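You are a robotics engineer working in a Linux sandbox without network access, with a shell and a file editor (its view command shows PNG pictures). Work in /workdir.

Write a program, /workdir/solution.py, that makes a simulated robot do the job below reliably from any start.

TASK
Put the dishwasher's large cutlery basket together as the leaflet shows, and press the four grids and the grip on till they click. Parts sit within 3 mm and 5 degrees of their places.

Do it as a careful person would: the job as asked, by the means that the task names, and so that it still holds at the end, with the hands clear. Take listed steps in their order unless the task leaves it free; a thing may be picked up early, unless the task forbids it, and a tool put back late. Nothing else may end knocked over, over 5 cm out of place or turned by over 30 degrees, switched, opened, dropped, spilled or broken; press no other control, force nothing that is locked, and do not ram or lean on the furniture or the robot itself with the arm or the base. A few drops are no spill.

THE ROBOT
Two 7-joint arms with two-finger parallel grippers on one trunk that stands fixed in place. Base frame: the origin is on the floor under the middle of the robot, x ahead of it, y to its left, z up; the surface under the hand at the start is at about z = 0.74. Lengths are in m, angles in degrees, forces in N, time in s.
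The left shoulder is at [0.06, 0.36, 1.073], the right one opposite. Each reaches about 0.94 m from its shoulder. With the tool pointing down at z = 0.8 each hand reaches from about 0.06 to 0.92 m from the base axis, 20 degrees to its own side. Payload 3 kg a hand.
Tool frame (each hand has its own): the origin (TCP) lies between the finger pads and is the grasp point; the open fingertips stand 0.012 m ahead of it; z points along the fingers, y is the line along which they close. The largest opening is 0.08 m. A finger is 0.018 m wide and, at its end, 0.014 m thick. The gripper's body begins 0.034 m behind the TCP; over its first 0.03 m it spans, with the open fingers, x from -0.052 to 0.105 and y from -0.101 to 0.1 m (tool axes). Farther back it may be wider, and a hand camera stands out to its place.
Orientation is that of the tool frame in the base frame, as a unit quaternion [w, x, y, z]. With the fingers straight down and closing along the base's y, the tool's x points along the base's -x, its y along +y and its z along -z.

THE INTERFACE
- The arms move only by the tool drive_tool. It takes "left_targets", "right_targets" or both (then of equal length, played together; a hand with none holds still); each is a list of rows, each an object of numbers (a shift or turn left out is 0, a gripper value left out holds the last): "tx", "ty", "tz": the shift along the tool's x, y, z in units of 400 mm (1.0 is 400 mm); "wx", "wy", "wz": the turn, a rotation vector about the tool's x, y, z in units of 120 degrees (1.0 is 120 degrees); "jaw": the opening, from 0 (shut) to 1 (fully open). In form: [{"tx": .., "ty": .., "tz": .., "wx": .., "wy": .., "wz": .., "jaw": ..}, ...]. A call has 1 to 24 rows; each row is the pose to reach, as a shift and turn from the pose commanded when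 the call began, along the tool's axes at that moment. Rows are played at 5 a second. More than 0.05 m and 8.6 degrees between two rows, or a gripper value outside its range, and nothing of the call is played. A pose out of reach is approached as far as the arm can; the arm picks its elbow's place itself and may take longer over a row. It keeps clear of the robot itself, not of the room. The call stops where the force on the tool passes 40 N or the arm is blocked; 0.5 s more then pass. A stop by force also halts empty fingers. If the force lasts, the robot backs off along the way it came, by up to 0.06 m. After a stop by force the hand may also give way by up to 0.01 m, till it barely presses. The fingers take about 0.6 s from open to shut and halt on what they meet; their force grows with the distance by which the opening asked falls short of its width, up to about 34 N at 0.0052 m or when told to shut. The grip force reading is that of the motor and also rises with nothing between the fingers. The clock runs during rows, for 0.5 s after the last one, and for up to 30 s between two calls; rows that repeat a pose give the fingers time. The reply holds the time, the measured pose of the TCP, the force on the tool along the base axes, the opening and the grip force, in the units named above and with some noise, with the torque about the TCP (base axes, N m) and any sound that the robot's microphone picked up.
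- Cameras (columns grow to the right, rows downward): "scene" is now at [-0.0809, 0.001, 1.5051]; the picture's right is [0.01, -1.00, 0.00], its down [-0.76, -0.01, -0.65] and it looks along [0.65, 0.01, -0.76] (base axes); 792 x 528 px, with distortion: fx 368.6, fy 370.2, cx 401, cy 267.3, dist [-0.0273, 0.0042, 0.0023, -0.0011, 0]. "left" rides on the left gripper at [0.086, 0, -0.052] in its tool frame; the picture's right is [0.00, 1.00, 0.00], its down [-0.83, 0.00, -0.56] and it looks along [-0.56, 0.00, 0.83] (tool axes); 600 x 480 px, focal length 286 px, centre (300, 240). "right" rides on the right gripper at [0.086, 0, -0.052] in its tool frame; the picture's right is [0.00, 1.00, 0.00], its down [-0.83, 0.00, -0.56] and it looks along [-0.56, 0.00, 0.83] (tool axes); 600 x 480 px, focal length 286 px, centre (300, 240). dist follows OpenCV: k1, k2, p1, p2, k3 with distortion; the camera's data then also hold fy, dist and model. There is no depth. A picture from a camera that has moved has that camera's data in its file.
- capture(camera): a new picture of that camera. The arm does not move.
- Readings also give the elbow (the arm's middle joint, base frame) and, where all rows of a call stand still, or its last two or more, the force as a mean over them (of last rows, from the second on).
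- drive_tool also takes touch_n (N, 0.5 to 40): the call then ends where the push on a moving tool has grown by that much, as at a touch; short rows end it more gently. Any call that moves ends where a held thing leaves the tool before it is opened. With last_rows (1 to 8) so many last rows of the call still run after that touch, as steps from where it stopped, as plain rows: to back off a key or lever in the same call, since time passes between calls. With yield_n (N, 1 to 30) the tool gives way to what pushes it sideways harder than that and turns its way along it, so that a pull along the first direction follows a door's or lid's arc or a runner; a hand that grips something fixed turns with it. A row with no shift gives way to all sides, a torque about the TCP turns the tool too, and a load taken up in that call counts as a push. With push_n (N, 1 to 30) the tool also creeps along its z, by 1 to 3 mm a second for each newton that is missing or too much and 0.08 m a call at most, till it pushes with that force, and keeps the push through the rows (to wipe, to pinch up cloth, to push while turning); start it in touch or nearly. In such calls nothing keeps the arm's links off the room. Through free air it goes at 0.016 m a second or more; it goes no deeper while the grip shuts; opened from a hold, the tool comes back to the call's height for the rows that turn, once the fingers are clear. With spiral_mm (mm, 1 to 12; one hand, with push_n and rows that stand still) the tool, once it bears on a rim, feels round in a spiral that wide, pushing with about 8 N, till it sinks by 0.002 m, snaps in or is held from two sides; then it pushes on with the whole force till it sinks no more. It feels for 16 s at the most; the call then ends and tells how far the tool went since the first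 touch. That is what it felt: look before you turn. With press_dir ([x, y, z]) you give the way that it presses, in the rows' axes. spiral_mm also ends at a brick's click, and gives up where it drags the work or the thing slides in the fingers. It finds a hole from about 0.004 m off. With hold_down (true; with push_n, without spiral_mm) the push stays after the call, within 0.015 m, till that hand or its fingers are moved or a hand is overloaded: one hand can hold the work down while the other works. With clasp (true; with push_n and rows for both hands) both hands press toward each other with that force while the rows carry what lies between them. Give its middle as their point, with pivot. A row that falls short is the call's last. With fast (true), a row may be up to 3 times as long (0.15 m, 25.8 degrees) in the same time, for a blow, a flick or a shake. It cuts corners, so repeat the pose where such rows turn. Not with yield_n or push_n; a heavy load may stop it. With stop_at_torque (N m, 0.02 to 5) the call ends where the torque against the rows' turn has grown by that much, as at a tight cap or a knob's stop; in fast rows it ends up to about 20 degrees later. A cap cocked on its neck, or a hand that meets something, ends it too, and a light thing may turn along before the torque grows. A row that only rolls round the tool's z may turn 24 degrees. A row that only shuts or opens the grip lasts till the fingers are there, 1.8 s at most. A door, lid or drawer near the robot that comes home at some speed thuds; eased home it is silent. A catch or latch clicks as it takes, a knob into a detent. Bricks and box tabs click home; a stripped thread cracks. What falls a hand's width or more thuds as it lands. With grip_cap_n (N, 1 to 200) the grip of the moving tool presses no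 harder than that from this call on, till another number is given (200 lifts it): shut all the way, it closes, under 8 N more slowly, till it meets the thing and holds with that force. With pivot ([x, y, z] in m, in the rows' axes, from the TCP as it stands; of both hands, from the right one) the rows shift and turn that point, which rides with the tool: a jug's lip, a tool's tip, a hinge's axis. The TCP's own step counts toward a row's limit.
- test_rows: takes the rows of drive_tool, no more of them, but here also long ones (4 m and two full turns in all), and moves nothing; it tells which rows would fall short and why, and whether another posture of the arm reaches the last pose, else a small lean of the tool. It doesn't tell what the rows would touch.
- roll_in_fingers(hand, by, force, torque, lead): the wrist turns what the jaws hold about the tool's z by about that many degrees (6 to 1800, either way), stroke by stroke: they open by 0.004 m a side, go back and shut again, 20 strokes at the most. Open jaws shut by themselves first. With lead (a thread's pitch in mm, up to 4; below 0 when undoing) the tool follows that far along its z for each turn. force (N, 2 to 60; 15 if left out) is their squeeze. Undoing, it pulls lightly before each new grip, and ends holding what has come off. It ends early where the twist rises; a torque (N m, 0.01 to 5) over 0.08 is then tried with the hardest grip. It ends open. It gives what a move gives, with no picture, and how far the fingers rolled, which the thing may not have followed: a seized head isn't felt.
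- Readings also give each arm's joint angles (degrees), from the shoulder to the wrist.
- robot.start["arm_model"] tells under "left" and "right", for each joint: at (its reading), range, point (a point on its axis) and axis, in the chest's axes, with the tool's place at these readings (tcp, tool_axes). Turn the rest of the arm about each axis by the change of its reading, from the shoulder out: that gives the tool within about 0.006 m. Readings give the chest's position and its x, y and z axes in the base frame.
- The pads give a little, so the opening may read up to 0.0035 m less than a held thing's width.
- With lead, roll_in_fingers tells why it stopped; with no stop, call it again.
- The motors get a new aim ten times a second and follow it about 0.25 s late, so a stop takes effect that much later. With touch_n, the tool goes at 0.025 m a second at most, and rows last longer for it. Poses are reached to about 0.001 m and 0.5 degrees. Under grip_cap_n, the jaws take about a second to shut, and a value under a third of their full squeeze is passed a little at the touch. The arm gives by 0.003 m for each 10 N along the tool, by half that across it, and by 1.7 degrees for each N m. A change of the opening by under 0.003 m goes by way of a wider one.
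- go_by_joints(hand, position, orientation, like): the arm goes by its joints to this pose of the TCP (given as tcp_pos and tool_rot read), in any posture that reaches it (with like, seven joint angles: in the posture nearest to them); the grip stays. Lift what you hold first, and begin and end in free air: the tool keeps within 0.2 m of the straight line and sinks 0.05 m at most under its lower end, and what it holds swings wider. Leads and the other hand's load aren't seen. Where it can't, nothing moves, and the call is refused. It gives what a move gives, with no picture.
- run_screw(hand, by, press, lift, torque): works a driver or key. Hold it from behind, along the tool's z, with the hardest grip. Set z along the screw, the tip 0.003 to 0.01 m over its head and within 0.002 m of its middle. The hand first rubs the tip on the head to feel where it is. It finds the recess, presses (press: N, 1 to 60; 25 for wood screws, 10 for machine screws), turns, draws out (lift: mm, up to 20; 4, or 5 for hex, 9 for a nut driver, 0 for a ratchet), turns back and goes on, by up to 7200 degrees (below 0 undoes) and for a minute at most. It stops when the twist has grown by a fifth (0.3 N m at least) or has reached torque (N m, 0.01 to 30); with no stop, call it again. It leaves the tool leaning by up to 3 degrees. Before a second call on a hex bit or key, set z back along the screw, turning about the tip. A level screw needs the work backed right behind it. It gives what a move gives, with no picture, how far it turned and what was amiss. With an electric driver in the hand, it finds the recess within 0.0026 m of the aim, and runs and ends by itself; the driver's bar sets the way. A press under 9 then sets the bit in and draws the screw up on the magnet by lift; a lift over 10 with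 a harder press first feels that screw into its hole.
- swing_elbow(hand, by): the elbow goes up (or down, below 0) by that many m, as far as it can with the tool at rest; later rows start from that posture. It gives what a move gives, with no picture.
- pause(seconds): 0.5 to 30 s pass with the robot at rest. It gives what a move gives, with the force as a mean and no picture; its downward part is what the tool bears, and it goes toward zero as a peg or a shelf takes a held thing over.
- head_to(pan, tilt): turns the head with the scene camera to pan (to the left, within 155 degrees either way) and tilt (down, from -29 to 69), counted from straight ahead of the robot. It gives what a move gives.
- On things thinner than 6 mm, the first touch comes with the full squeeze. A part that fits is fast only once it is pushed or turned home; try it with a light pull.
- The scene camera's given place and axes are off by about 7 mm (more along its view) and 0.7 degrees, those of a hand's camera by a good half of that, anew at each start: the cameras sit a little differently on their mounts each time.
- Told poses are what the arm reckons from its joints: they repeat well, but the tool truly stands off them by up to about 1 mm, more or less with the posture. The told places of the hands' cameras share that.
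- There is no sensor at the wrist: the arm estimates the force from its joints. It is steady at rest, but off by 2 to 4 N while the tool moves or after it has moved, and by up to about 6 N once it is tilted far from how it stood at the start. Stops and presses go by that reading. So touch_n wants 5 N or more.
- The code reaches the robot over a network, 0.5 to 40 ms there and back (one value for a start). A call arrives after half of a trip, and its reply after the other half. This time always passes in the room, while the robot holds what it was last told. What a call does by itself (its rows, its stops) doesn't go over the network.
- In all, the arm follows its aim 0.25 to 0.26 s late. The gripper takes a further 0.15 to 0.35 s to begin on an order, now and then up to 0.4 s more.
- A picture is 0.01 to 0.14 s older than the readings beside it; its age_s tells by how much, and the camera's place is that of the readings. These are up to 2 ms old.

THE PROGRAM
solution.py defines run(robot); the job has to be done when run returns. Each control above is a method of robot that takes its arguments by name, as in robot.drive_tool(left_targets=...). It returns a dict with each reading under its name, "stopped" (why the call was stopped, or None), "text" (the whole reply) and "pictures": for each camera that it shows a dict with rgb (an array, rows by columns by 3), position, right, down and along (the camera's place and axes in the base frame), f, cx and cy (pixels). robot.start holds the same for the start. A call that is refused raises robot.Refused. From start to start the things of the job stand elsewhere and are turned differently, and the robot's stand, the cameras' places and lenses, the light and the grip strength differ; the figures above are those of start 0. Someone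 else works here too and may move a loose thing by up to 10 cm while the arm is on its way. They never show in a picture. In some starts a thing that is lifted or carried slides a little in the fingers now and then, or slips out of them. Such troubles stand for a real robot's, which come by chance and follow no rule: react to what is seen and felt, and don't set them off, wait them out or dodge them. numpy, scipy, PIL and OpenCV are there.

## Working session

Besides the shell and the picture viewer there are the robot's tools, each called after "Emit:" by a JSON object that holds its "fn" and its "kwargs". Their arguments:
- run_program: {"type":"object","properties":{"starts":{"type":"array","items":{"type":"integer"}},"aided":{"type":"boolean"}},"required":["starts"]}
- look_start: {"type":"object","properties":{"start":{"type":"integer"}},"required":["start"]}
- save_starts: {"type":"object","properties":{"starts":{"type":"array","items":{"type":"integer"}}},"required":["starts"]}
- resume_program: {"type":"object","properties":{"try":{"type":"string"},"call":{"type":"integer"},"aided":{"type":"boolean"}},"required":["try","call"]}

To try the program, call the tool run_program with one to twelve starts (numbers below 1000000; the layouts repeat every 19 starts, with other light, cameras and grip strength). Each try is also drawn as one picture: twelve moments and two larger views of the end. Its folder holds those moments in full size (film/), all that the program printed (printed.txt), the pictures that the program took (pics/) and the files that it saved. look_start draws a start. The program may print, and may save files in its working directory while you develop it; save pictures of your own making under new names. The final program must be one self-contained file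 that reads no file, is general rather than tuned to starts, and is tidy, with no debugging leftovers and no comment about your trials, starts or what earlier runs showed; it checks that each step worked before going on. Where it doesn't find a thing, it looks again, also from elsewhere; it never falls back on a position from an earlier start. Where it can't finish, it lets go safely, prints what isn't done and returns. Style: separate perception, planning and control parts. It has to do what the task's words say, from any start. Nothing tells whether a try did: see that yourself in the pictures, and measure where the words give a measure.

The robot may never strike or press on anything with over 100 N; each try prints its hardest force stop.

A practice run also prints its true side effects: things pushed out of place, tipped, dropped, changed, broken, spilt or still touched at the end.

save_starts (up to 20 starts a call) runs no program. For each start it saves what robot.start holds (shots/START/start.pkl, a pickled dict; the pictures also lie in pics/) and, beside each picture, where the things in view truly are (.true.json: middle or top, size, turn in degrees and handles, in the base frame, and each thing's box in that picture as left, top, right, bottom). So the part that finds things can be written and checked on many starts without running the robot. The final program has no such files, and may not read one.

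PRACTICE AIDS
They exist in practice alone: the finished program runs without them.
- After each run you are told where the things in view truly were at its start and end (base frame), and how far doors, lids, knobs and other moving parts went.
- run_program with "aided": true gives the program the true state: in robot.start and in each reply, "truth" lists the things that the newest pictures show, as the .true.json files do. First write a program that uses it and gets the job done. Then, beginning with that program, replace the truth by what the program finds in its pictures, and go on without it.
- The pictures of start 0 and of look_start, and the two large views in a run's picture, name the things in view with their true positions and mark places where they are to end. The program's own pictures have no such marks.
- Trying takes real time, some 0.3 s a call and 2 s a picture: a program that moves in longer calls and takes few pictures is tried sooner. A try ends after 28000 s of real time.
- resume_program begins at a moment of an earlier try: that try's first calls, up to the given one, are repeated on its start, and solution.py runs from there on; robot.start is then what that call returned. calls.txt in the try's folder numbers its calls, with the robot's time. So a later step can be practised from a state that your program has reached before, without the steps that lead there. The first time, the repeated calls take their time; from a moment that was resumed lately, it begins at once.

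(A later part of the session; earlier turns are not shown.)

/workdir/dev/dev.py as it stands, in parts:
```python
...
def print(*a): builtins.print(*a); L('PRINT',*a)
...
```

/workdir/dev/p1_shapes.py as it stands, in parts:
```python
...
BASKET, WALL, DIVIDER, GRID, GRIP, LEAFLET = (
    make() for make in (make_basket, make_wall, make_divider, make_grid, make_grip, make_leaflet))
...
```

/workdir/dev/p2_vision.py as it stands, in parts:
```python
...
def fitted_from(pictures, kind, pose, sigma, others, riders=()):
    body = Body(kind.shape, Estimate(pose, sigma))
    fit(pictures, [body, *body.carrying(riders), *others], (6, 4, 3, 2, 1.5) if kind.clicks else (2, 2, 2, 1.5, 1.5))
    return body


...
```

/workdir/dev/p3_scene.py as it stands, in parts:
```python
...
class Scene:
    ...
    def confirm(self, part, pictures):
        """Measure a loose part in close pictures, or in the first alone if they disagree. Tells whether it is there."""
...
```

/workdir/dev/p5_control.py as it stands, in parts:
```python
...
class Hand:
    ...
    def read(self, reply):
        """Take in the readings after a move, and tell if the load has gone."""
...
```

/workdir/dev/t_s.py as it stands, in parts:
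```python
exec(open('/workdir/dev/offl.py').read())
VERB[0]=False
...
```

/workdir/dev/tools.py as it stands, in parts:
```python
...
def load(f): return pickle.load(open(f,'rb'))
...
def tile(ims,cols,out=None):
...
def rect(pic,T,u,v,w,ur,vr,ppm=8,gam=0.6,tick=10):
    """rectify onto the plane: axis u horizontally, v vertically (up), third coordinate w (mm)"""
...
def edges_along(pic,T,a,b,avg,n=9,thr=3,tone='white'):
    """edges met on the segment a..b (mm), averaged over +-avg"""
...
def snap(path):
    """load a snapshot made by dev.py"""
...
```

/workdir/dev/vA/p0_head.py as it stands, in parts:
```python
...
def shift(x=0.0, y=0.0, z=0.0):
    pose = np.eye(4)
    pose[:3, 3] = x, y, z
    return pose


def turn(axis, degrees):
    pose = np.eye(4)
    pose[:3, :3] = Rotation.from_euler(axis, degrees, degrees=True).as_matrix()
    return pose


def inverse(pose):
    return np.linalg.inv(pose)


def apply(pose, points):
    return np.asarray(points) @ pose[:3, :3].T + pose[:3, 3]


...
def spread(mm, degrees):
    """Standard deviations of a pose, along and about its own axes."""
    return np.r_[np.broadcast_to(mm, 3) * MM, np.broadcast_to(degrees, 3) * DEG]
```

View /workdir/pics/a.png

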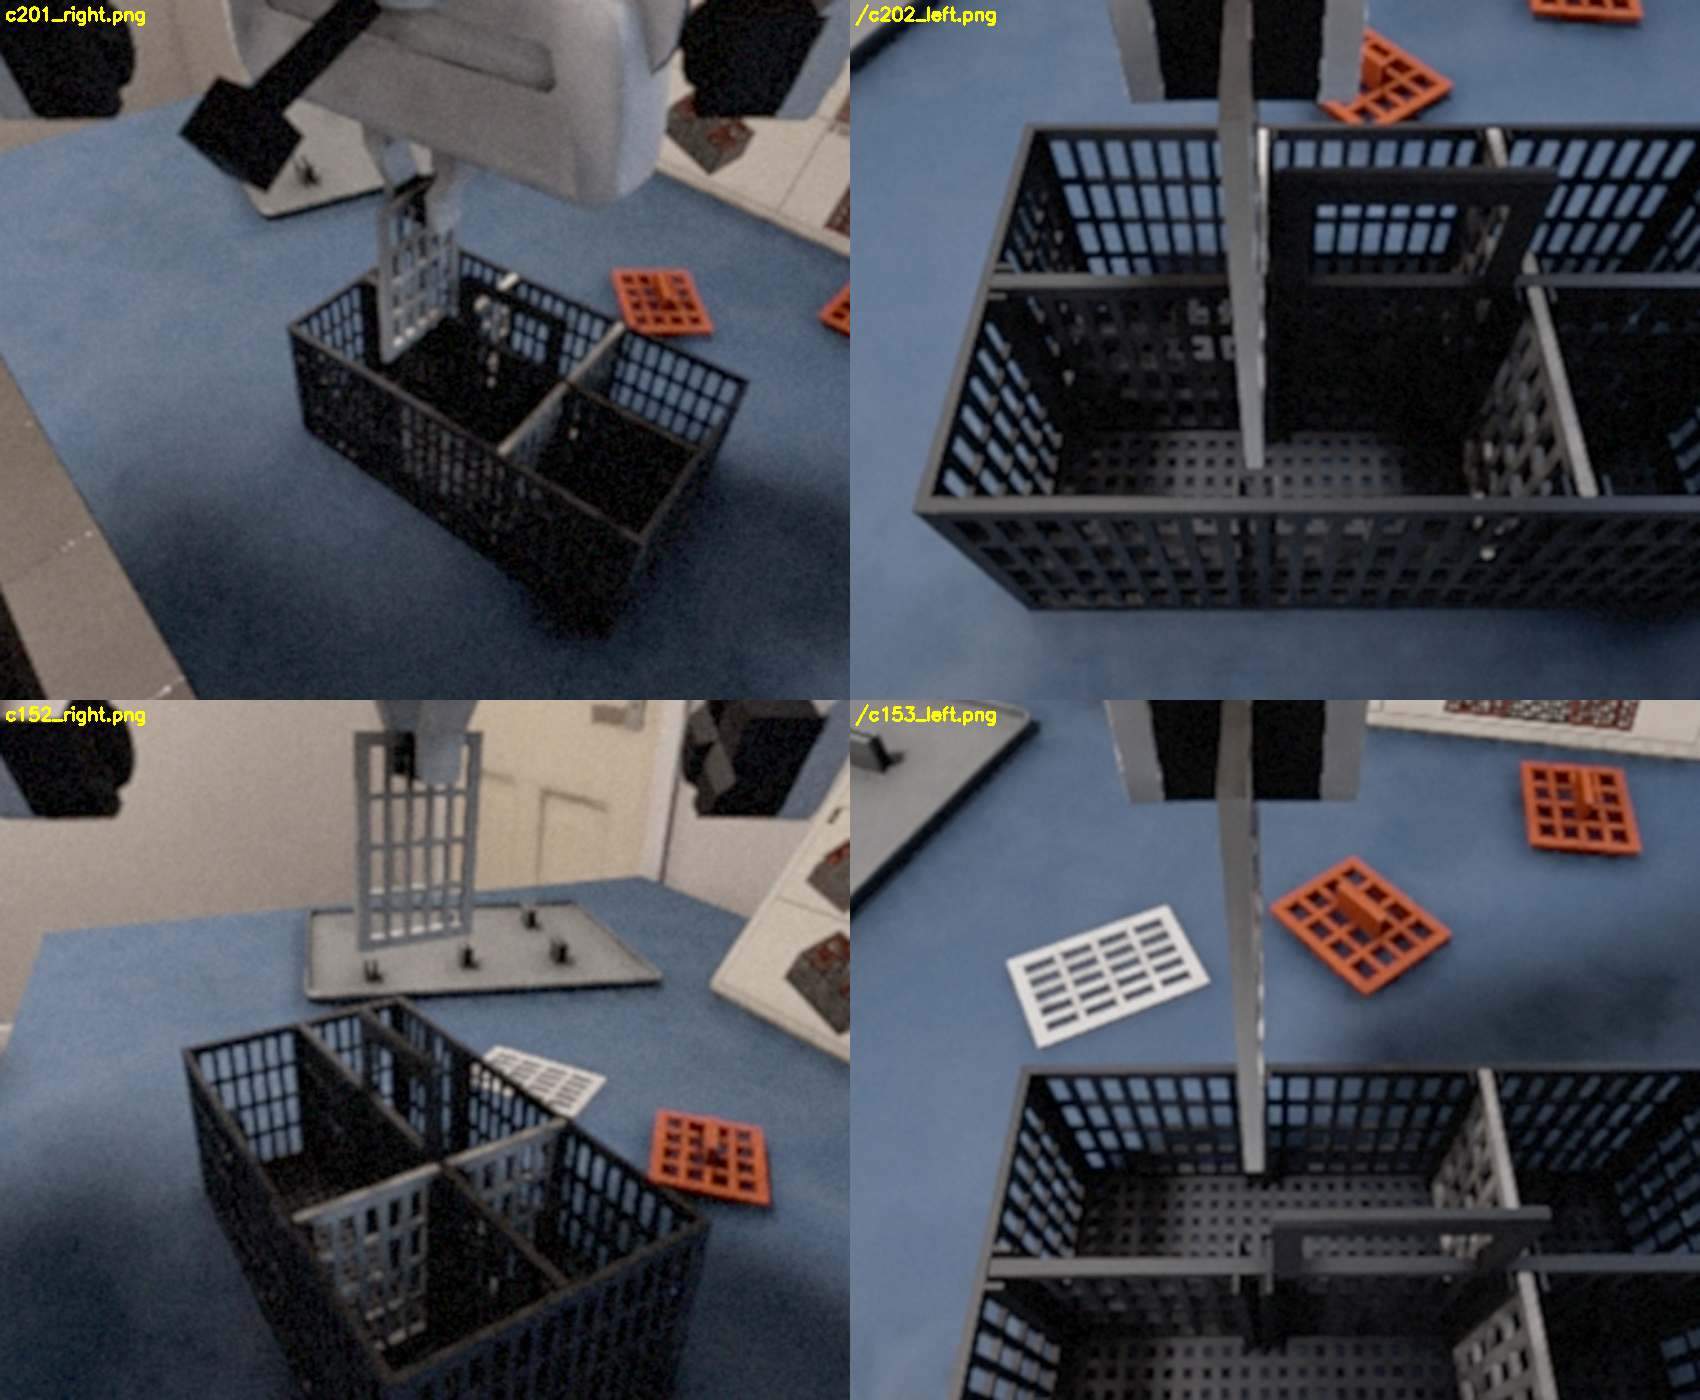

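```bash
cd /workdir/dev; python3 - <<'E'
import pickle,glob
for r in sorted(glob.glob('/workdir/runs/0[24][0-9]_start*')):
    try: log=open(r+'/log.txt').read()
    except: continue
    if 'hand_over' not in log: continue
    fs=sorted(glob.glob(r+'/truth*.pkl'))
    for f in fs[::-1]:
        T=[o for o in pickle.load(open(f,'rb')) if o['name'].startswith('small')]
        if len(T)==4: print(r[-12:],f[-7:-4],[(o.get('tilt'),o['centre'][2]) for o in T], log.count('enter divider False')); break
print(T[0])
E
cat > t_e.py <<'E'
exec(open('/workdir/dev/offl.py').read())
VERB[0]=False
ims=[]
for n in ('042_start17/s169','042_start2/s210'):
    _,S,t,pics=snap(n); S.confirm(t,pics); p=pics[0]
    side=np.sign(apply(inverse(t.pose),p.pose[:3,3])[1])
    ims.append(rect(p,t.pose,0,2,1.55*side,(-36,36),(-7,95),ppm=9,gam=1))
    for pose in (t.pose,t.pose@shift(z=.088)@turn('y',180)):
        b=fitted_from(pics,DIVIDER,pose,spread(3,3),[]); print(n,'%.3f %d'%(b.support,b.count))
    for x in (-19,-9.7,0,9.7): print('   ',edges_along(p,t.pose,(x,1.55*side,-5),(x,1.55*side,93),(1.5,0,0)))
tile(ims,2,'a')
E
ls ../runs/042_start17/s16*; python3 t_e.py
```

```text
s/020_start0 289 [(0, 0.788), (90, 0.745), (180, 0.788), (0, 0.788)] 0
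s/020_start2 244 [(0, 0.788), (180, 0.788), (73, 0.758), (0, 0.788)] 1
s/020_start3 221 [(109, 0.76), (0, 0.788), (0, 0.788), (0, 0.788)] 0
s/022_start1 553 [(0, 0.788), (0, 0.788), (0, 0.788), (180, 0.788)] 0
s/022_start4 397 [(0, 0.788), (180, 0.788), (0, 0.788), (0, 0.788)] 1
s/022_start7 405 [(0, 0.788), (0, 0.788), (0, 0.788), (0, 0.788)] 0
s/022_start9 999 [(0, 0.788), (0, 0.788), (0, 0.788), (0, 0.788)] 0
/042_start17 836 [(180, 0.788), (0, 0.788), (0, 0.788), (0, 0.788)] 35
s/042_start2 475 [(0, 0.788), (180, 0.788), (0, 0.788), (0, 0.788)] 4
{'name': 'small divider', 'centre': [0.557, 0.04, 0.788], 'size': [0.058, 0.003, 0.088], 'yaw': -76.0, 'tilt': 0, 'foot_top_z': [0.744, 0.832]}
../runs/042_start17/s160_offset_from_seat.pkl
../runs/042_start17/s166_confirm.pkl
../runs/042_start17/s169_confirm.pkl
042_start17/s169 0.842 695
042_start17/s169 0.813 670
    -3.70- -0.15+ 1.85- 6.30- 22.10+ 25.75- 28.15+ 38.00- 41.35+ 41.85+ 45.45- 54.80- 58.95- 61.10+ 65.15- 73.45- 78.15- 80.60+ 81.40+ 87.90-
    -2.35- -0.05+ 6.25- 22.05+ 25.75- 28.20+ 31.20+ 38.35- 41.30+ 45.40- 53.40- 58.90- 61.05+ 65.10- 78.10- 80.60+ 81.35+ 87.90-
    -3.85- -0.25+ 4.55+ 6.25- 22.10+ 25.80- 28.50+ 31.10+ 39.25- 41.25+ 45.40- 54.95- 58.90- 61.05+ 65.10- 78.05- 80.55+ 81.35+ 87.85-
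    -4.40- -2.20- -0.35+ 2.70- 6.20- 12.65+ 18.20- 19.95- 22.05+ 25.75- 28.75+ 37.80- 39.25- 41.25+ 45.40- 54.75- 58.85- 61.00+ 65.05- 73.40- 78.05- 80.55+ 81.30+ 87.85-
042_start2/s210 0.813 669
042_start2/s210 0.774 629
    -2.70- -1.55+ 0.00+ 4.65+ 6.10- 7.65+ 13.10+ 18.05- 21.75+ 25.50- 37.20- 39.50- 41.50+ 45.05- 47.15+ 58.50- 60.80+ 64.75- 67.15+ 78.25- 80.95+ 83.40- 85.05+ 87.60- 90.35+
    -2.75- -1.55+ -0.05+ 1.25- 4.60+ 6.05- 7.65+ 18.45- 21.80+ 25.40- 36.70- 39.60- 41.55+ 45.10- 59.20- 60.80+ 64.80- 67.15+ 78.30- 81.00+ 83.45- 85.10+ 87.65- 90.35+
    -2.65- -1.55+ -0.05+ 1.25- 4.60+ 6.10- 7.65+ 18.60- 21.80+ 25.40- 27.20+ 37.25- 39.55- 41.50+ 45.10- 47.20+ 55.00- 60.85+ 64.75- 78.30- 81.00+ 83.45- 85.10+ 87.70- 90.40+
    -2.65- -1.55+ -0.05+ 1.25- 4.65+ 6.10- 7.65+ 18.55- 21.70+ 23.35- 25.40- 36.70- 39.60- 41.55+ 45.10- 55.80- 60.85+ 64.80- 78.20- 81.05+ 83.50- 85.15+ 87.70-
```

View /workdir/pics/a.png

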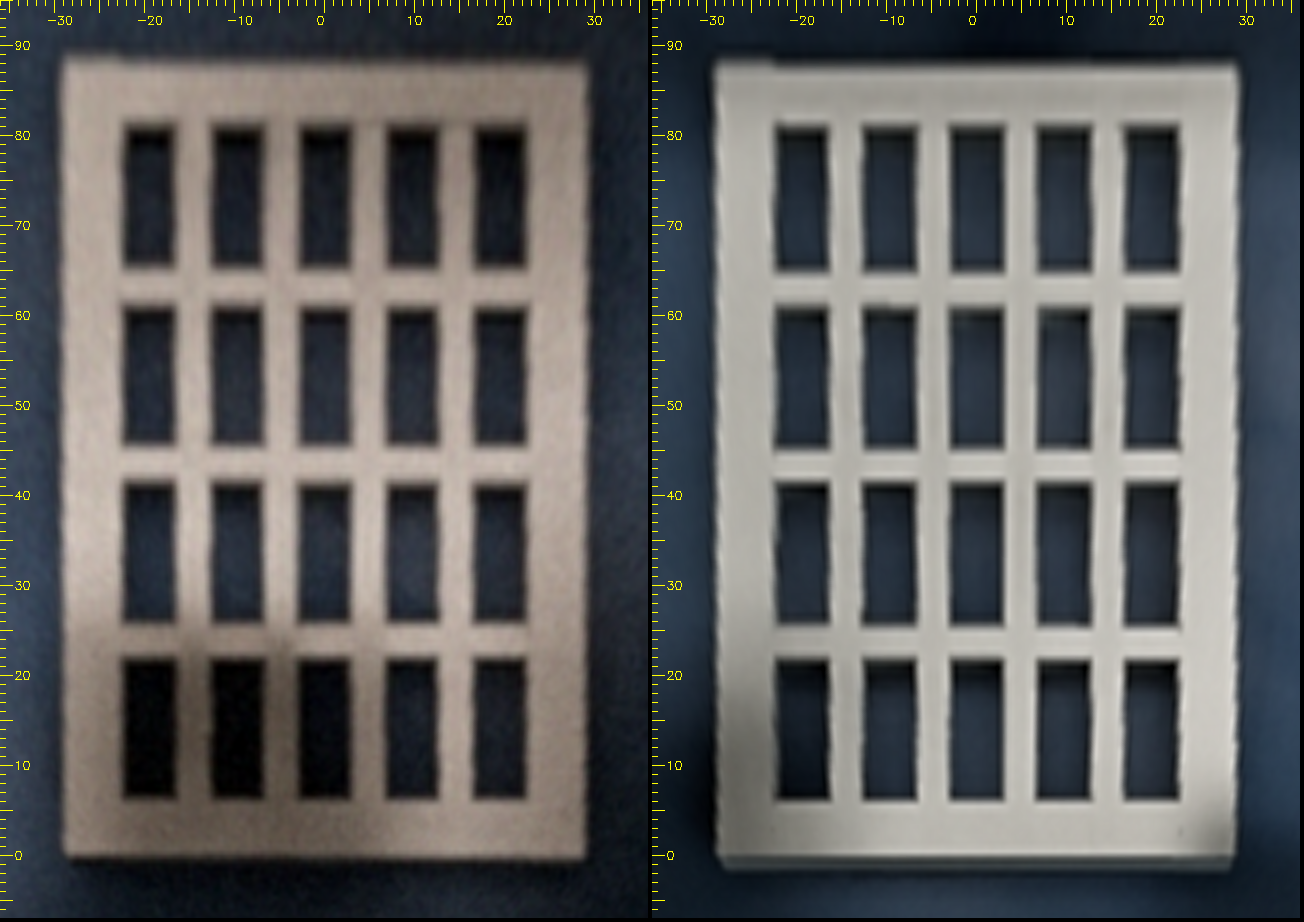

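```bash
cd /workdir/dev; ls; wc -l p*.py; cat mk.sh; cat p6_job.py
```

```text
base.py
c0.py
cc.py
cfg.py
d17.py
dev.py
e1.py
e10.py
e11.py
e12.py
e13.py
e14.py
e2.py
e3.py
e4.py
e5.py
e6.py
e7.py
e8.py
e9.py
ed1.py
ed2.py
ed3.py
ed4.py
ed5.py
g1.pkl
g1.py
g2.pkl
g2.py
g3.pkl
g3.py
g4.pkl
g4.py
g5.py
g6.py
leaf
log.py
mk.sh
offl.py
old10
old11
old3
old4
old5
old7
old8
old9
p0_head.py
p1_shapes.py
p2_vision.py
p3_scene.py
p4_planning.py
p5_control.py
p6_job.py
par.sh
sh.py
show.py
sm.sh
solution_024.py
solution_026.py
solution_032.py
solution_039.py
sub.py
t118.py
t118b.py
t124.py
t124b.py
t124c.py
t126.py
t80.py
t80b.py
t_bask.py
t_bask2.py
t_conf.py
t_d1.py
t_d2.py
t_d3.py
t_d4.py
t_det.py
t_drop.py
t_e.py
t_false.py
t_fp.py
t_g.py
t_gsum.py
t_leaf.py
t_lid.py
t_or.py
t_or2.py
t_or3.py
t_piv.py
t_plan.py
t_rank.py
t_s.py
t_search.py
t_seat.py
t_seat2.py
t_snap.py
t_tray.py
t_var.py
t_varsum.py
t_wall.py
tools.py
vA
vB
    79 p0_head.py
   200 p1_shapes.py
   440 p2_vision.py
   332 p3_scene.py
   378 p4_planning.py
   151 p5_control.py
   459 p6_job.py
  2039 total
#!/bin/bash
# mk.sh extra...: solution.py = p*.py + extras
cd /workdir/dev; cat p[0-9]_*.py "$@" > ../solution.py; python3 -c "compile(open('/workdir/solution.py').read(),'s','exec')"


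# ======================================================================================
# The job
# ======================================================================================

# Places on the table to look at when searching, with the yaw to look from
SURVEY = [(0.66, 0.0, 20), (0.64, 0.1, -10), (0.66, -0.38, 0), (0.66, 0.4, 0),
          (0.5, -0.2, 40), (0.5, 0.2, -40), (0.8, -0.3, -20), (0.8, 0.35, 20),
          (0.5, -0.5, -30), (0.5, 0.5, 30), (0.75, -0.02, 35), (0.75, 0.05, -35), (0.85, -0.47, 0), (0.85, 0.5, 0)]
NUDGES = np.array([(0, 0), (0, 0), (2.5, 0), (-2.5, 0), (0, 2), (0, -2)]) * MM      # for a part that won't go in
TRIES = 12


class Job:
    def __init__(self, robot):
        self.robot = robot
        self.hands = {side: Hand(robot, side) for side in SIDES}
        self.scene = Scene()
        self.searched = []      # the places looked at since the last part was fitted
        self.astray = None      # a part that has just got lost, where it last was
        self.leads = []         # the places to look at for the one that got lost last

    def run(self):
        try:
            self.persist(self.get_ready)
            for kind, seat in STEPS:
                self.persist(self.fit_part, kind, seat)
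            print("The basket is put together.")
        except (Trouble, self.robot.Refused) as trouble:
            missing = [kind.name for kind, _ in STEPS[len(self.scene.fitted):]]
            print(f"Not fitted: {', '.join(missing)} ({trouble}).")
        self.clear_away()

    def persist(self, step, *arguments):
        for left in reversed(range(TRIES)):
            try:
                return step(*arguments)
            except Trouble as trouble:
                if not left or isinstance(trouble, Stuck):
                    raise
                if isinstance(trouble, Lost):
                    self.astray = trouble.part
                print(f"Trying again: {trouble}.")

    # ---------------------------------------------------------------- moving

    def other(self, hand):
        return self.hands[opposite(hand.side)]

    def gets_through(self, hand, poses):
        balls = self.other(hand).balls()
        enough = min(ARM_GAP, arm_gap(hand.side, [hand.pose], balls) - 0.01)
        return arm_gap(hand.side, poses, balls) > enough and hand.can_follow(poses)

    def find_way(self, hand, goal, tries=7):
        ways = routes(hand.side, hand.pose, goal, self.scene.cloud(), hand.gap, hand.hang)
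        return next((poses for poses in itertools.islice(ways, tries) if self.gets_through(hand, poses)), None)

    def park(self, hand):
        rest = rest_pose(hand.side, hand.load is not None)
        if apart(hand.pose, rest)[0] > 0.02:
            way = self.find_way(hand, rest)
            hand.drive(way or between(hand.side, hand.pose, raised(hand.pose, max(1.1 - hand.pose[2, 3], 0.01))))
        if apart(hand.pose, rest)[0] > 0.02 and not hand.unwind(rest):
            raise Trouble(f"the {hand.side} arm can't get back to rest")
        if hand.twisted and not hand.unwind(rest):
            ahead = rest @ shift(x=-0.2)        # with the upper arm upright, the shoulder can turn round on the spot
            hand.move(ahead)
            hand.unwind(ahead)
            hand.move(rest)

    def make_room(self, hand, goal):
        """Send the other hand away if it stands in the straight way to a goal."""
        if not self.gets_through(hand, between(hand.side, hand.pose, goal)):
            self.park(self.other(hand))

    def reach(self, hand, goal, gap=None):
        """Take a hand over the things to a pose; the other one makes room if it is empty. Tells whether it went."""
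        other = self.other(hand)
        poses = self.find_way(hand, goal, 7 if other.load else 2)
        if not poses and not other.load:
            self.park(other)
            poses = self.find_way(hand, goal)
        if not poses and hand.twisted:
            self.park(hand)
            poses = self.find_way(hand, goal)
        if poses:
            hand.follow(poses, gap)
        return bool(poses)

    def travel(self, hand, goal, gap=None):
        if not self.reach(hand, goal, gap):
            self.park(hand)
            if not self.reach(hand, goal, gap):
                raise Trouble(f"the {hand.side} hand finds no way")

    def clear_away(self):
        for hand in self.hands.values():
            try:
                if hand.load:
                    self.set_aside(hand)
                self.park(hand)
            except Trouble as trouble:
                print(f"The {hand.side} hand isn't cleared away: {trouble}.")

    # ---------------------------------------------------------------- looking

    def picture(self, hand):
        return hand.picture(self.other(hand))

    def look(self, hand, target, distance, yaws, pitch, balls=None):
        """A picture of a point from near the wished view; None if the hand can't get to any."""
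        if balls is None and self.other(hand).load:
            balls = self.other(hand).balls()
        for view in itertools.islice(viewpoints(hand.side, target, distance, yaws, pitch, self.scene, balls), 6):
            there = np.all(np.less(apart(view, hand.pose), (0.015, 4))) and hand.gap > WIDE - 0.005
            if there or self.reach(hand, view, WIDE):
                return self.picture(hand)
        return None

    def look_around(self, hand, target):
        """Pictures of a point from afar and from three sides, in which it shows at different places."""
        ahead, outward = bearing(hand.side, target), 0.12 * SIDES[hand.side]
        views = [(0.4, ahead, 10, outward), (0.27, ahead - 70, 0, 0.08), (0.27, ahead, 30, 0),
                 (0.27, ahead + 70, 0, -0.08)]
        for distance, yaw, pitch, aside in views:
            yield self.look(hand, target + apply(turn("z", yaw), [0, aside, 0]), distance, [yaw], pitch)

    def look_at(self, place, distance, yaws, pitch):
        """A picture of a point by the hand on whose side the first of the views lies, if that hand is free."""
        hand = self.hands["left" if place[1] > 0.25 * np.sin(yaws[0] * DEG) else "right"]
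        return self.look(self.other(hand) if hand.load else hand, place, distance, yaws, pitch)

    def tour(self, spots, distance, pitch):
        """Pictures of spots on the table, one after another; those that have been looked at come last."""
        for x, y, yaw in sorted(spots, key=self.searched.count):
            self.searched.append((x, y, yaw))
            picture = self.look_at(np.array([x, y, TABLE + 0.03]), distance, [yaw], pitch)
            if picture:
                yield picture

    def survey(self, near):
        """Pictures of the whole table, beginning near a point."""
        return self.tour(sorted(SURVEY, key=lambda spot: np.linalg.norm(np.subtract(spot[:2], near[:2]))), 0.46, 10)

    def find_basket(self):
        """Search for the basket. Returns the picture that shows it."""
        for picture in self.survey(self.scene.basket.middle if self.scene.basket else SURVEY[0]):
            if self.scene.measure_basket(picture, anywhere=True) is not None:
                return picture
        raise Trouble("the basket isn't to be seen")

    def get_ready(self):
        """Find the basket and the leaflet, and learn from the basket how each hand's camera sits."""
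        for hand in self.hands.values():
            self.park(hand)
        self.scene.leaflet = self.scene.basket = None
        from_head = Picture(self.robot.capture(camera="scene")["pictures"]["scene"], Estimate(np.eye(4)))
        self.scene.measure_leaflet([from_head])
        overviews = [self.find_basket()]
        for hand in (self.hands["right"], self.hands["left"]):
            pictures = [picture for picture in self.look_around(hand, self.scene.basket.middle) if picture]
            if not self.scene.calibrate(hand.mount, pictures):
                raise Trouble(f"the {hand.side} camera's views of the basket don't agree")
            overviews.append(pictures[0])
        self.scene.measure_leaflet(overviews)

    def find(self, kind):
        """The loose parts of a kind. Where none is known they are searched for, in the end also as fallen ones."""
        scene, near = self.scene, (0.66, -0.3 if kind.clicks else 0.4)
        if not scene.known(kind) and kind not in scene.dropped:
            for count, picture in enumerate(self.survey(near)):
                scene.take_stock(picture, kind)
                if not scene.missing(kind) or (scene.known(kind) and count):
                    break
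        if not scene.known(kind):
            self.hunt(kind, itertools.chain(self.survey(near), self.tour(self.leads, 0.3, 10)))
        if not scene.known(kind):
            raise Stuck(f"no {kind.name} is to be seen")
        return scene.known(kind)

    def hunt(self, kind, pictures, top=(0, 0, 1)):
        """Search pictures till they show a part that may lie anyhow, and a look from elsewhere bears that out."""
        scene = self.scene
        scene.dropped.add(kind)
        for picture in pictures:
            scene.measure_basket(picture)
            for part in scene.detect(picture, kind)[:2]:
                sight = part.middle - picture.pose[:3, 3]
                second = self.look_at(part.middle, 0.26, np.arctan2(sight[1], sight[0]) / DEG + np.array([45, -45]), 5)
                if second and scene.confirm(part, [second, picture]):
                    if kind is GRIP:
                        part.pose = way_up(part.pose, second, top)
                    scene.loose.append(part)
                    return

    def trace(self, part):
        """Look for a part near the place where it has got lost."""
        self.leads = places_to_look(part.middle, self.scene.basket.pose)
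        self.hunt(part.kind, self.tour(self.leads, 0.36, 0), part.pose[:3, 2])

    def check(self, part, pictures):
        """Measure a loose part afresh. If it has gone, it is forgotten, and searched for in the newest picture."""
        if self.scene.confirm(part, pictures):
            return
        self.scene.loose.remove(part)
        if part.kind in self.scene.dropped:
            raise Lost(f"a {part.kind.name} isn't where it was", part)
        self.scene.take_stock(pictures[0], part.kind)
        raise Trouble(f"a {part.kind.name} isn't where it was")

    def inspect(self, hand, part, yaws):
        """Check a loose part from near by. Returns the pictures taken."""
        picture = self.look(hand, part.middle, 0.26, yaws, 5)
        if picture:
            self.check(part, [picture])
        return [picture] if picture else []

    def watch(self, hand, goal, kind, attempt=0):
        """Pictures of the work at a seat: the working hand's own, and the other hand's, from anew at each attempt."""
        balls = hand.balls(raised(goal @ hand.hold, kind.depth), goal @ hand.hold)
        angle = (60, 40, 75)[attempt % 3] if kind is DIVIDER else (50, 70, 30)[attempt % 3]
        yaws = yaw_of(goal) + np.array([angle, 180 - angle, -angle, angle - 180])
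        aside = self.look(self.other(hand), raised(goal, kind.depth + 0.02)[:3, 3], 0.34, yaws, 25, balls)
        return [picture for picture in (self.picture(hand), aside) if picture]

    # ---------------------------------------------------------------- fetching

    def fetch(self, kind, seat):
        """Pick up a part for a seat: one that has landed on the basket, else the handiest. Returns the hand."""
        parts, goals = self.find(kind), self.scene.goals(seat)
        effort, part = min(((plan_transfer(part, goals, self.scene.cloud(part))[0], part) for part in parts),
                           key=lambda option: (not option[1].on_basket, option[0]))
        cloud = self.scene.cloud(part)
        stops = plan_righting(part, cloud) if kind.clicks and part.fallen else None
        if stops:
            part = self.put_down(self.pick(part, stops, SIDES, lying_grasps(part)), stops)
            self.scene.loose.remove(part)
            raise Lost(f"the {kind.name} had to be turned over", part)
        stops = plan_relay(part, goals, cloud) if kind.clicks and effort > 45 else None
        if stops:
            return self.pick(self.put_down(self.pick(part, stops), stops), goals)
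        if effort < np.inf or not (kind.clicks or part.fallen):
            return self.pick(part, goals)
        effort, giver, pose = (np.inf, None, None) if kind.clicks else plan_handover(part, goals, cloud)
        if effort < np.inf:
            part.pose = pose
            return self.pick(part, meeting_poses(giver), [giver], face_grasps(kind))
        shove = plan_shove(part, self.scene)
        if shove:
            self.shove(*shove)
            self.scene.loose.remove(part)
            raise Lost(f"the basket had to be slid away from under the {kind.name}", part)
        self.drag(part)
        raise Trouble(f"the {kind.name} had to be dragged into the open")

    def pick(self, part, goals, sides=SIDES, grasps=None):
        """Look at a part from aside and from above, take it and lift it. Returns the hand."""
        def plan(sides):
            _, side, grasp = plan_transfer(part, goals, self.scene.cloud(part), sides, grasps)
            if grasp is None:
                self.scene.loose.remove(part)
                raise Trouble(f"no grasp takes the {part.kind.name} to its place")
            return self.hands[side], grasp

        hand, grasp = plan(sides)
        yaw = heading(hand.side, part.pose @ grasp.approach)[0]
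        aside = self.inspect(hand, part, [yaw - 50, yaw + 50])
        hand, grasp = plan([hand.side])
        part.tried.append((hand.side, grasp))
        self.travel(hand, raised(part.pose @ grasp.approach, LOOK_HEIGHT), WIDE)
        self.check(part, [self.picture(hand), *aside])
        goal = part.pose @ grasp.approach
        self.make_room(hand, goal)
        hand.move(raised(goal, 0.045), grasp.opening)
        if hand.lower(goal, 0.04, 0, 0.005) > grasp.leeway or not hand.take(part, grasp):
            hand.rise(LOOK_HEIGHT)
            raise Trouble(f"the fingers didn't get hold of the {part.kind.name}")
        if part.kind is GRIP and GRIP in self.scene.dropped and not part.fallen and grasp.width < hand.gap < 0.02:
            hand.release()      # it is a little taller than it is wide
            hand.rise(LOOK_HEIGHT)
            part.pose = rolled(part.pose, 90)
            raise Trouble("the grip lies on its side")
        self.scene.take_away(part)
        hand.rise(0.04)
        return hand

    def drag(self, part):
        """Put the shut fingers on a part and slide it away from what it lies next to."""
        plan = plan_drag(part, self.scene.cloud(part))
        if plan is None:
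            self.scene.loose.remove(part)
            raise Trouble(f"the {part.kind.name} can't be got at")
        hand, start, end = self.hands[plan[0]], *plan[1:]
        self.travel(hand, raised(start, LOOK_HEIGHT), 0)
        self.make_room(hand, end)
        pressed = hand.lower(start, 0.03, -0.016, 0.003, force=6) - 1.5 * MM
        hand.drive(between(hand.side, raised(start, pressed), raised(end, pressed), 0.01))
        part.pose = shift(*(hand.pose - start)[:2, 3]) @ part.pose
        hand.rise(LOOK_HEIGHT)
        self.inspect(hand, part, [bearing(hand.side, part.middle)])

    def shove(self, side, start, end):
        """Take the basket by its rim and slide it a little way."""
        hand = self.hands[side]
        self.travel(hand, raised(start, LOOK_HEIGHT), 0.023)
        self.make_room(hand, end)
        if hand.lower(start, 0.025, 0, 0.005) < 3 * MM:
            hand.grip(0)
            hand.drive(between(side, hand.pose, end, 0.005), touch_n=10)
            hand.grip(0.023)
            self.scene.basket.pose = shift(*(hand.pose - start)[:2, 3]) @ self.scene.basket.pose
        hand.rise(LOOK_HEIGHT)

    def hand_over(self, giver, seat):
        """Pass a plate that is held by its face to the other hand, which takes it by its top. Returns that hand."""
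        taker, kind, cloud = self.other(giver), giver.load, self.scene.cloud()
        self.park(taker)
        meeting = plan_setting(giver.side, kind, giver.hold, meeting_poses(giver.side), cloud)[1]
        self.travel(giver, meeting @ giver.hold)
        part = giver.part
        grasp = plan_transfer(part, self.scene.goals(seat), cloud, [taker.side])[2]
        if grasp is None:
            raise Stuck(f"the {taker.side} hand can't take the {kind.name} on to its seat")
        goal = part.pose @ grasp.hold
        near, far = goal @ shift(z=-0.04), goal @ shift(z=-0.12)
        self.travel(taker, far, grasp.opening + 0.01)
        taker.move(near)
        if not (taker.drive(between(taker.side, near, goal, 0.005), touch_n=8) and taker.take(part, grasp)):
            taker.move(far)
            raise Trouble(f"the {taker.side} hand didn't get hold of the {kind.name}")
        giver.release()
        giver.move(giver.pose @ shift(z=-0.1))
        return taker

    def put_down(self, hand, places):
        """Set the held part on the table, at the handiest of some poses."""
        goal = plan_setting(hand.side, hand.load, hand.hold, places, self.scene.cloud())[1] @ hand.hold
        self.travel(hand, raised(goal, 0.03))
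        hand.drive(between(hand.side, hand.pose, raised(goal, -0.012), 0.003), touch_n=6)
        part = hand.part
        hand.release()
        self.scene.loose.append(part)
        hand.rise(LOOK_HEIGHT)
        return part

    def set_aside(self, hand):
        """Put the held part on a bare spot, the way up that keeps the fingers pointing down."""
        attitudes = [turn(axis, roll) for axis in "xy" for roll in (0, 90, 180, 270)]
        rest = hand.load.resting(min(attitudes, key=lambda attitude: lean_of(attitude @ hand.hold @ DOWN)))
        self.put_down(hand, [place @ turn("z", yaw) @ rest
                             for place in free_places(self.scene.cloud()) for yaw in range(0, 360, 90)])

    # ---------------------------------------------------------------- fitting

    def fit_part(self, kind, seat):
        if self.astray:
            part, self.astray = self.astray, None
            if self.scene.missing(kind):
                self.trace(part)
        hand = next((hand for hand in self.hands.values() if hand.load), None) or self.fetch(kind, seat)
        if hand.holds_by_face and not kind.clicks:
            hand = self.hand_over(hand, seat)
        try:
            goal, slipped = self.insert(hand, seat), False
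        except Lost as loss:        # unless it had clicked by then, or is a plate that may have dropped into its seat
            goal, slipped = least_turned(self.scene.goals(seat), loss.part.pose), True
            if not (hand.clicked if kind.clicks else np.linalg.norm((goal - loss.part.pose)[:2, 3]) < 0.02):
                raise
        hand.release()
        self.persist(hand.move, raised(hand.pose, 0.06))
        if not kind.clicks and not self.persist(self.see_home, hand, kind, seat, goal, slipped):
            raise Lost(f"the {kind.name} isn't in its seat", Thing(kind, goal))
        self.scene.fitted.append((kind, seat))
        self.searched.clear()

    def line_up(self, hand, seat, attempt):
        """Hold the part over its seat and measure both. Returns the part's goal and the height of its release."""
        kind, low = hand.load, attempt > 0
        for failures in range(4):
            effort, goal, release = plan_setting(hand.side, kind, hand.hold, self.scene.goals(seat), self.scene.cloud())
            if effort == np.inf:
                if kind.clicks:
                    self.set_aside(hand)
                raise Trouble(f"the {hand.side} hand can't take the {kind.name} to its seat")
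            height = kind.depth + 0.015 if low else CRUISE - goal[2, 3]
            if low:
                hand.move(raised(goal @ hand.hold, height))
            else:
                self.travel(hand, raised(goal @ hand.hold, height))
            pictures, part = self.watch(hand, goal, kind, attempt + failures // 2), hand.part
            basket = self.scene.gauge(pictures, part, hand.pose)
            if basket is None:
                low = False
                self.find_basket()
                continue
            hand.hold = inverse(part.pose) @ hand.pose
            goal = least_turned(both_ways(basket @ seat), goal)
            if np.all(np.less(apart(raised(goal, height), part.pose), (0.006, 3))):
                return goal, release
        raise Trouble(f"the {kind.name} can't be lined up with its seat")

    def insert(self, hand, seat):
        """Bring the held part into its seat. Returns the seat's pose."""
        kind = hand.load
        for attempt, nudge in enumerate(NUDGES * (0.6 if kind.clicks else 1.0)):
            goal, release = self.line_up(hand, seat, attempt)
            tool, above = goal @ shift(*nudge) @ hand.hold, kind.depth + 0.008
            self.make_room(hand, raised(tool, release))
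            if (hand.lower(tool, hand.height_over(tool), above, 0.005) < above + 0.003
                    and (kind is not WALL or self.start_wall(hand, tool, goal)) and self.enter(hand, tool, release)):
                return goal
            hand.rise(max(above + 0.007 - hand.height_over(tool), 0.01))
        if kind.clicks:
            self.set_aside(hand)
        raise Trouble(f"the {kind.name} doesn't go in")

    def start_wall(self, hand, tool, goal):
        """Set the wall just into its grooves. Tells whether both ends went in.

        That has to be seen: an end that catches on the rim swings the wall in the fingers before the hand feels it.
        """
        barely = WALL.depth - 0.01
        if hand.lower(tool, hand.height_over(tool), barely, 0.004) > barely + 0.002:
            return False
        part = hand.part
        if self.scene.gauge(self.watch(hand, goal, WALL), part, hand.pose) is not None:
            hand.hold = inverse(part.pose) @ hand.pose
        return lean_of(part.pose) < 1.5

    @staticmethod
    def enter(hand, tool, release):
        """Lower the held part, feeling its way. Tells whether it got to its seat, and clicked if it should."""
        kind = hand.load
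        height = hand.lower(tool, hand.height_over(tool), release or -0.004, 0.002 if kind.clicks else 0.005)
        if kind.clicks and not hand.clicked and height < 4 * MM:
            hand.lower(tool, height, height - 0.009, 0.002, force=20)
        return hand.clicked if kind.clicks else height < release + 2.5 * MM

    def see_home(self, hand, kind, seat, goal, slipped):
        """Does a plate sit in its seat? One that stands proud is pushed down, and one that slipped is felt for."""
        top = raised(goal @ hand.hold, kind.hull.bounds[1, 2] - kind.tips)
        for attempt in range(3):
            offset = self.scene.offset_from_seat(self.watch(hand, goal, kind, attempt), kind, seat)
            if not slipped and offset is not None and np.all(np.less(apart(np.eye(4), offset), (2.5 * MM, 3))):
                return True
            self.travel(hand, raised(top, LOOK_HEIGHT), 0)
            height = hand.lower(top, LOOK_HEIGHT, -0.006, 0.004, force=10)
            hand.move(raised(top, LOOK_HEIGHT))
            if abs(height) < 2 * MM and (offset is None or np.all(np.less(apart(np.eye(4), offset), (4 * MM, 4)))):
                return True
        if offset is not None and height > 0:
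            self.scene.loose.append(Thing(kind, self.scene.basket.pose @ seat @ offset))
        return False


def run(robot):
    Job(robot).run()
```

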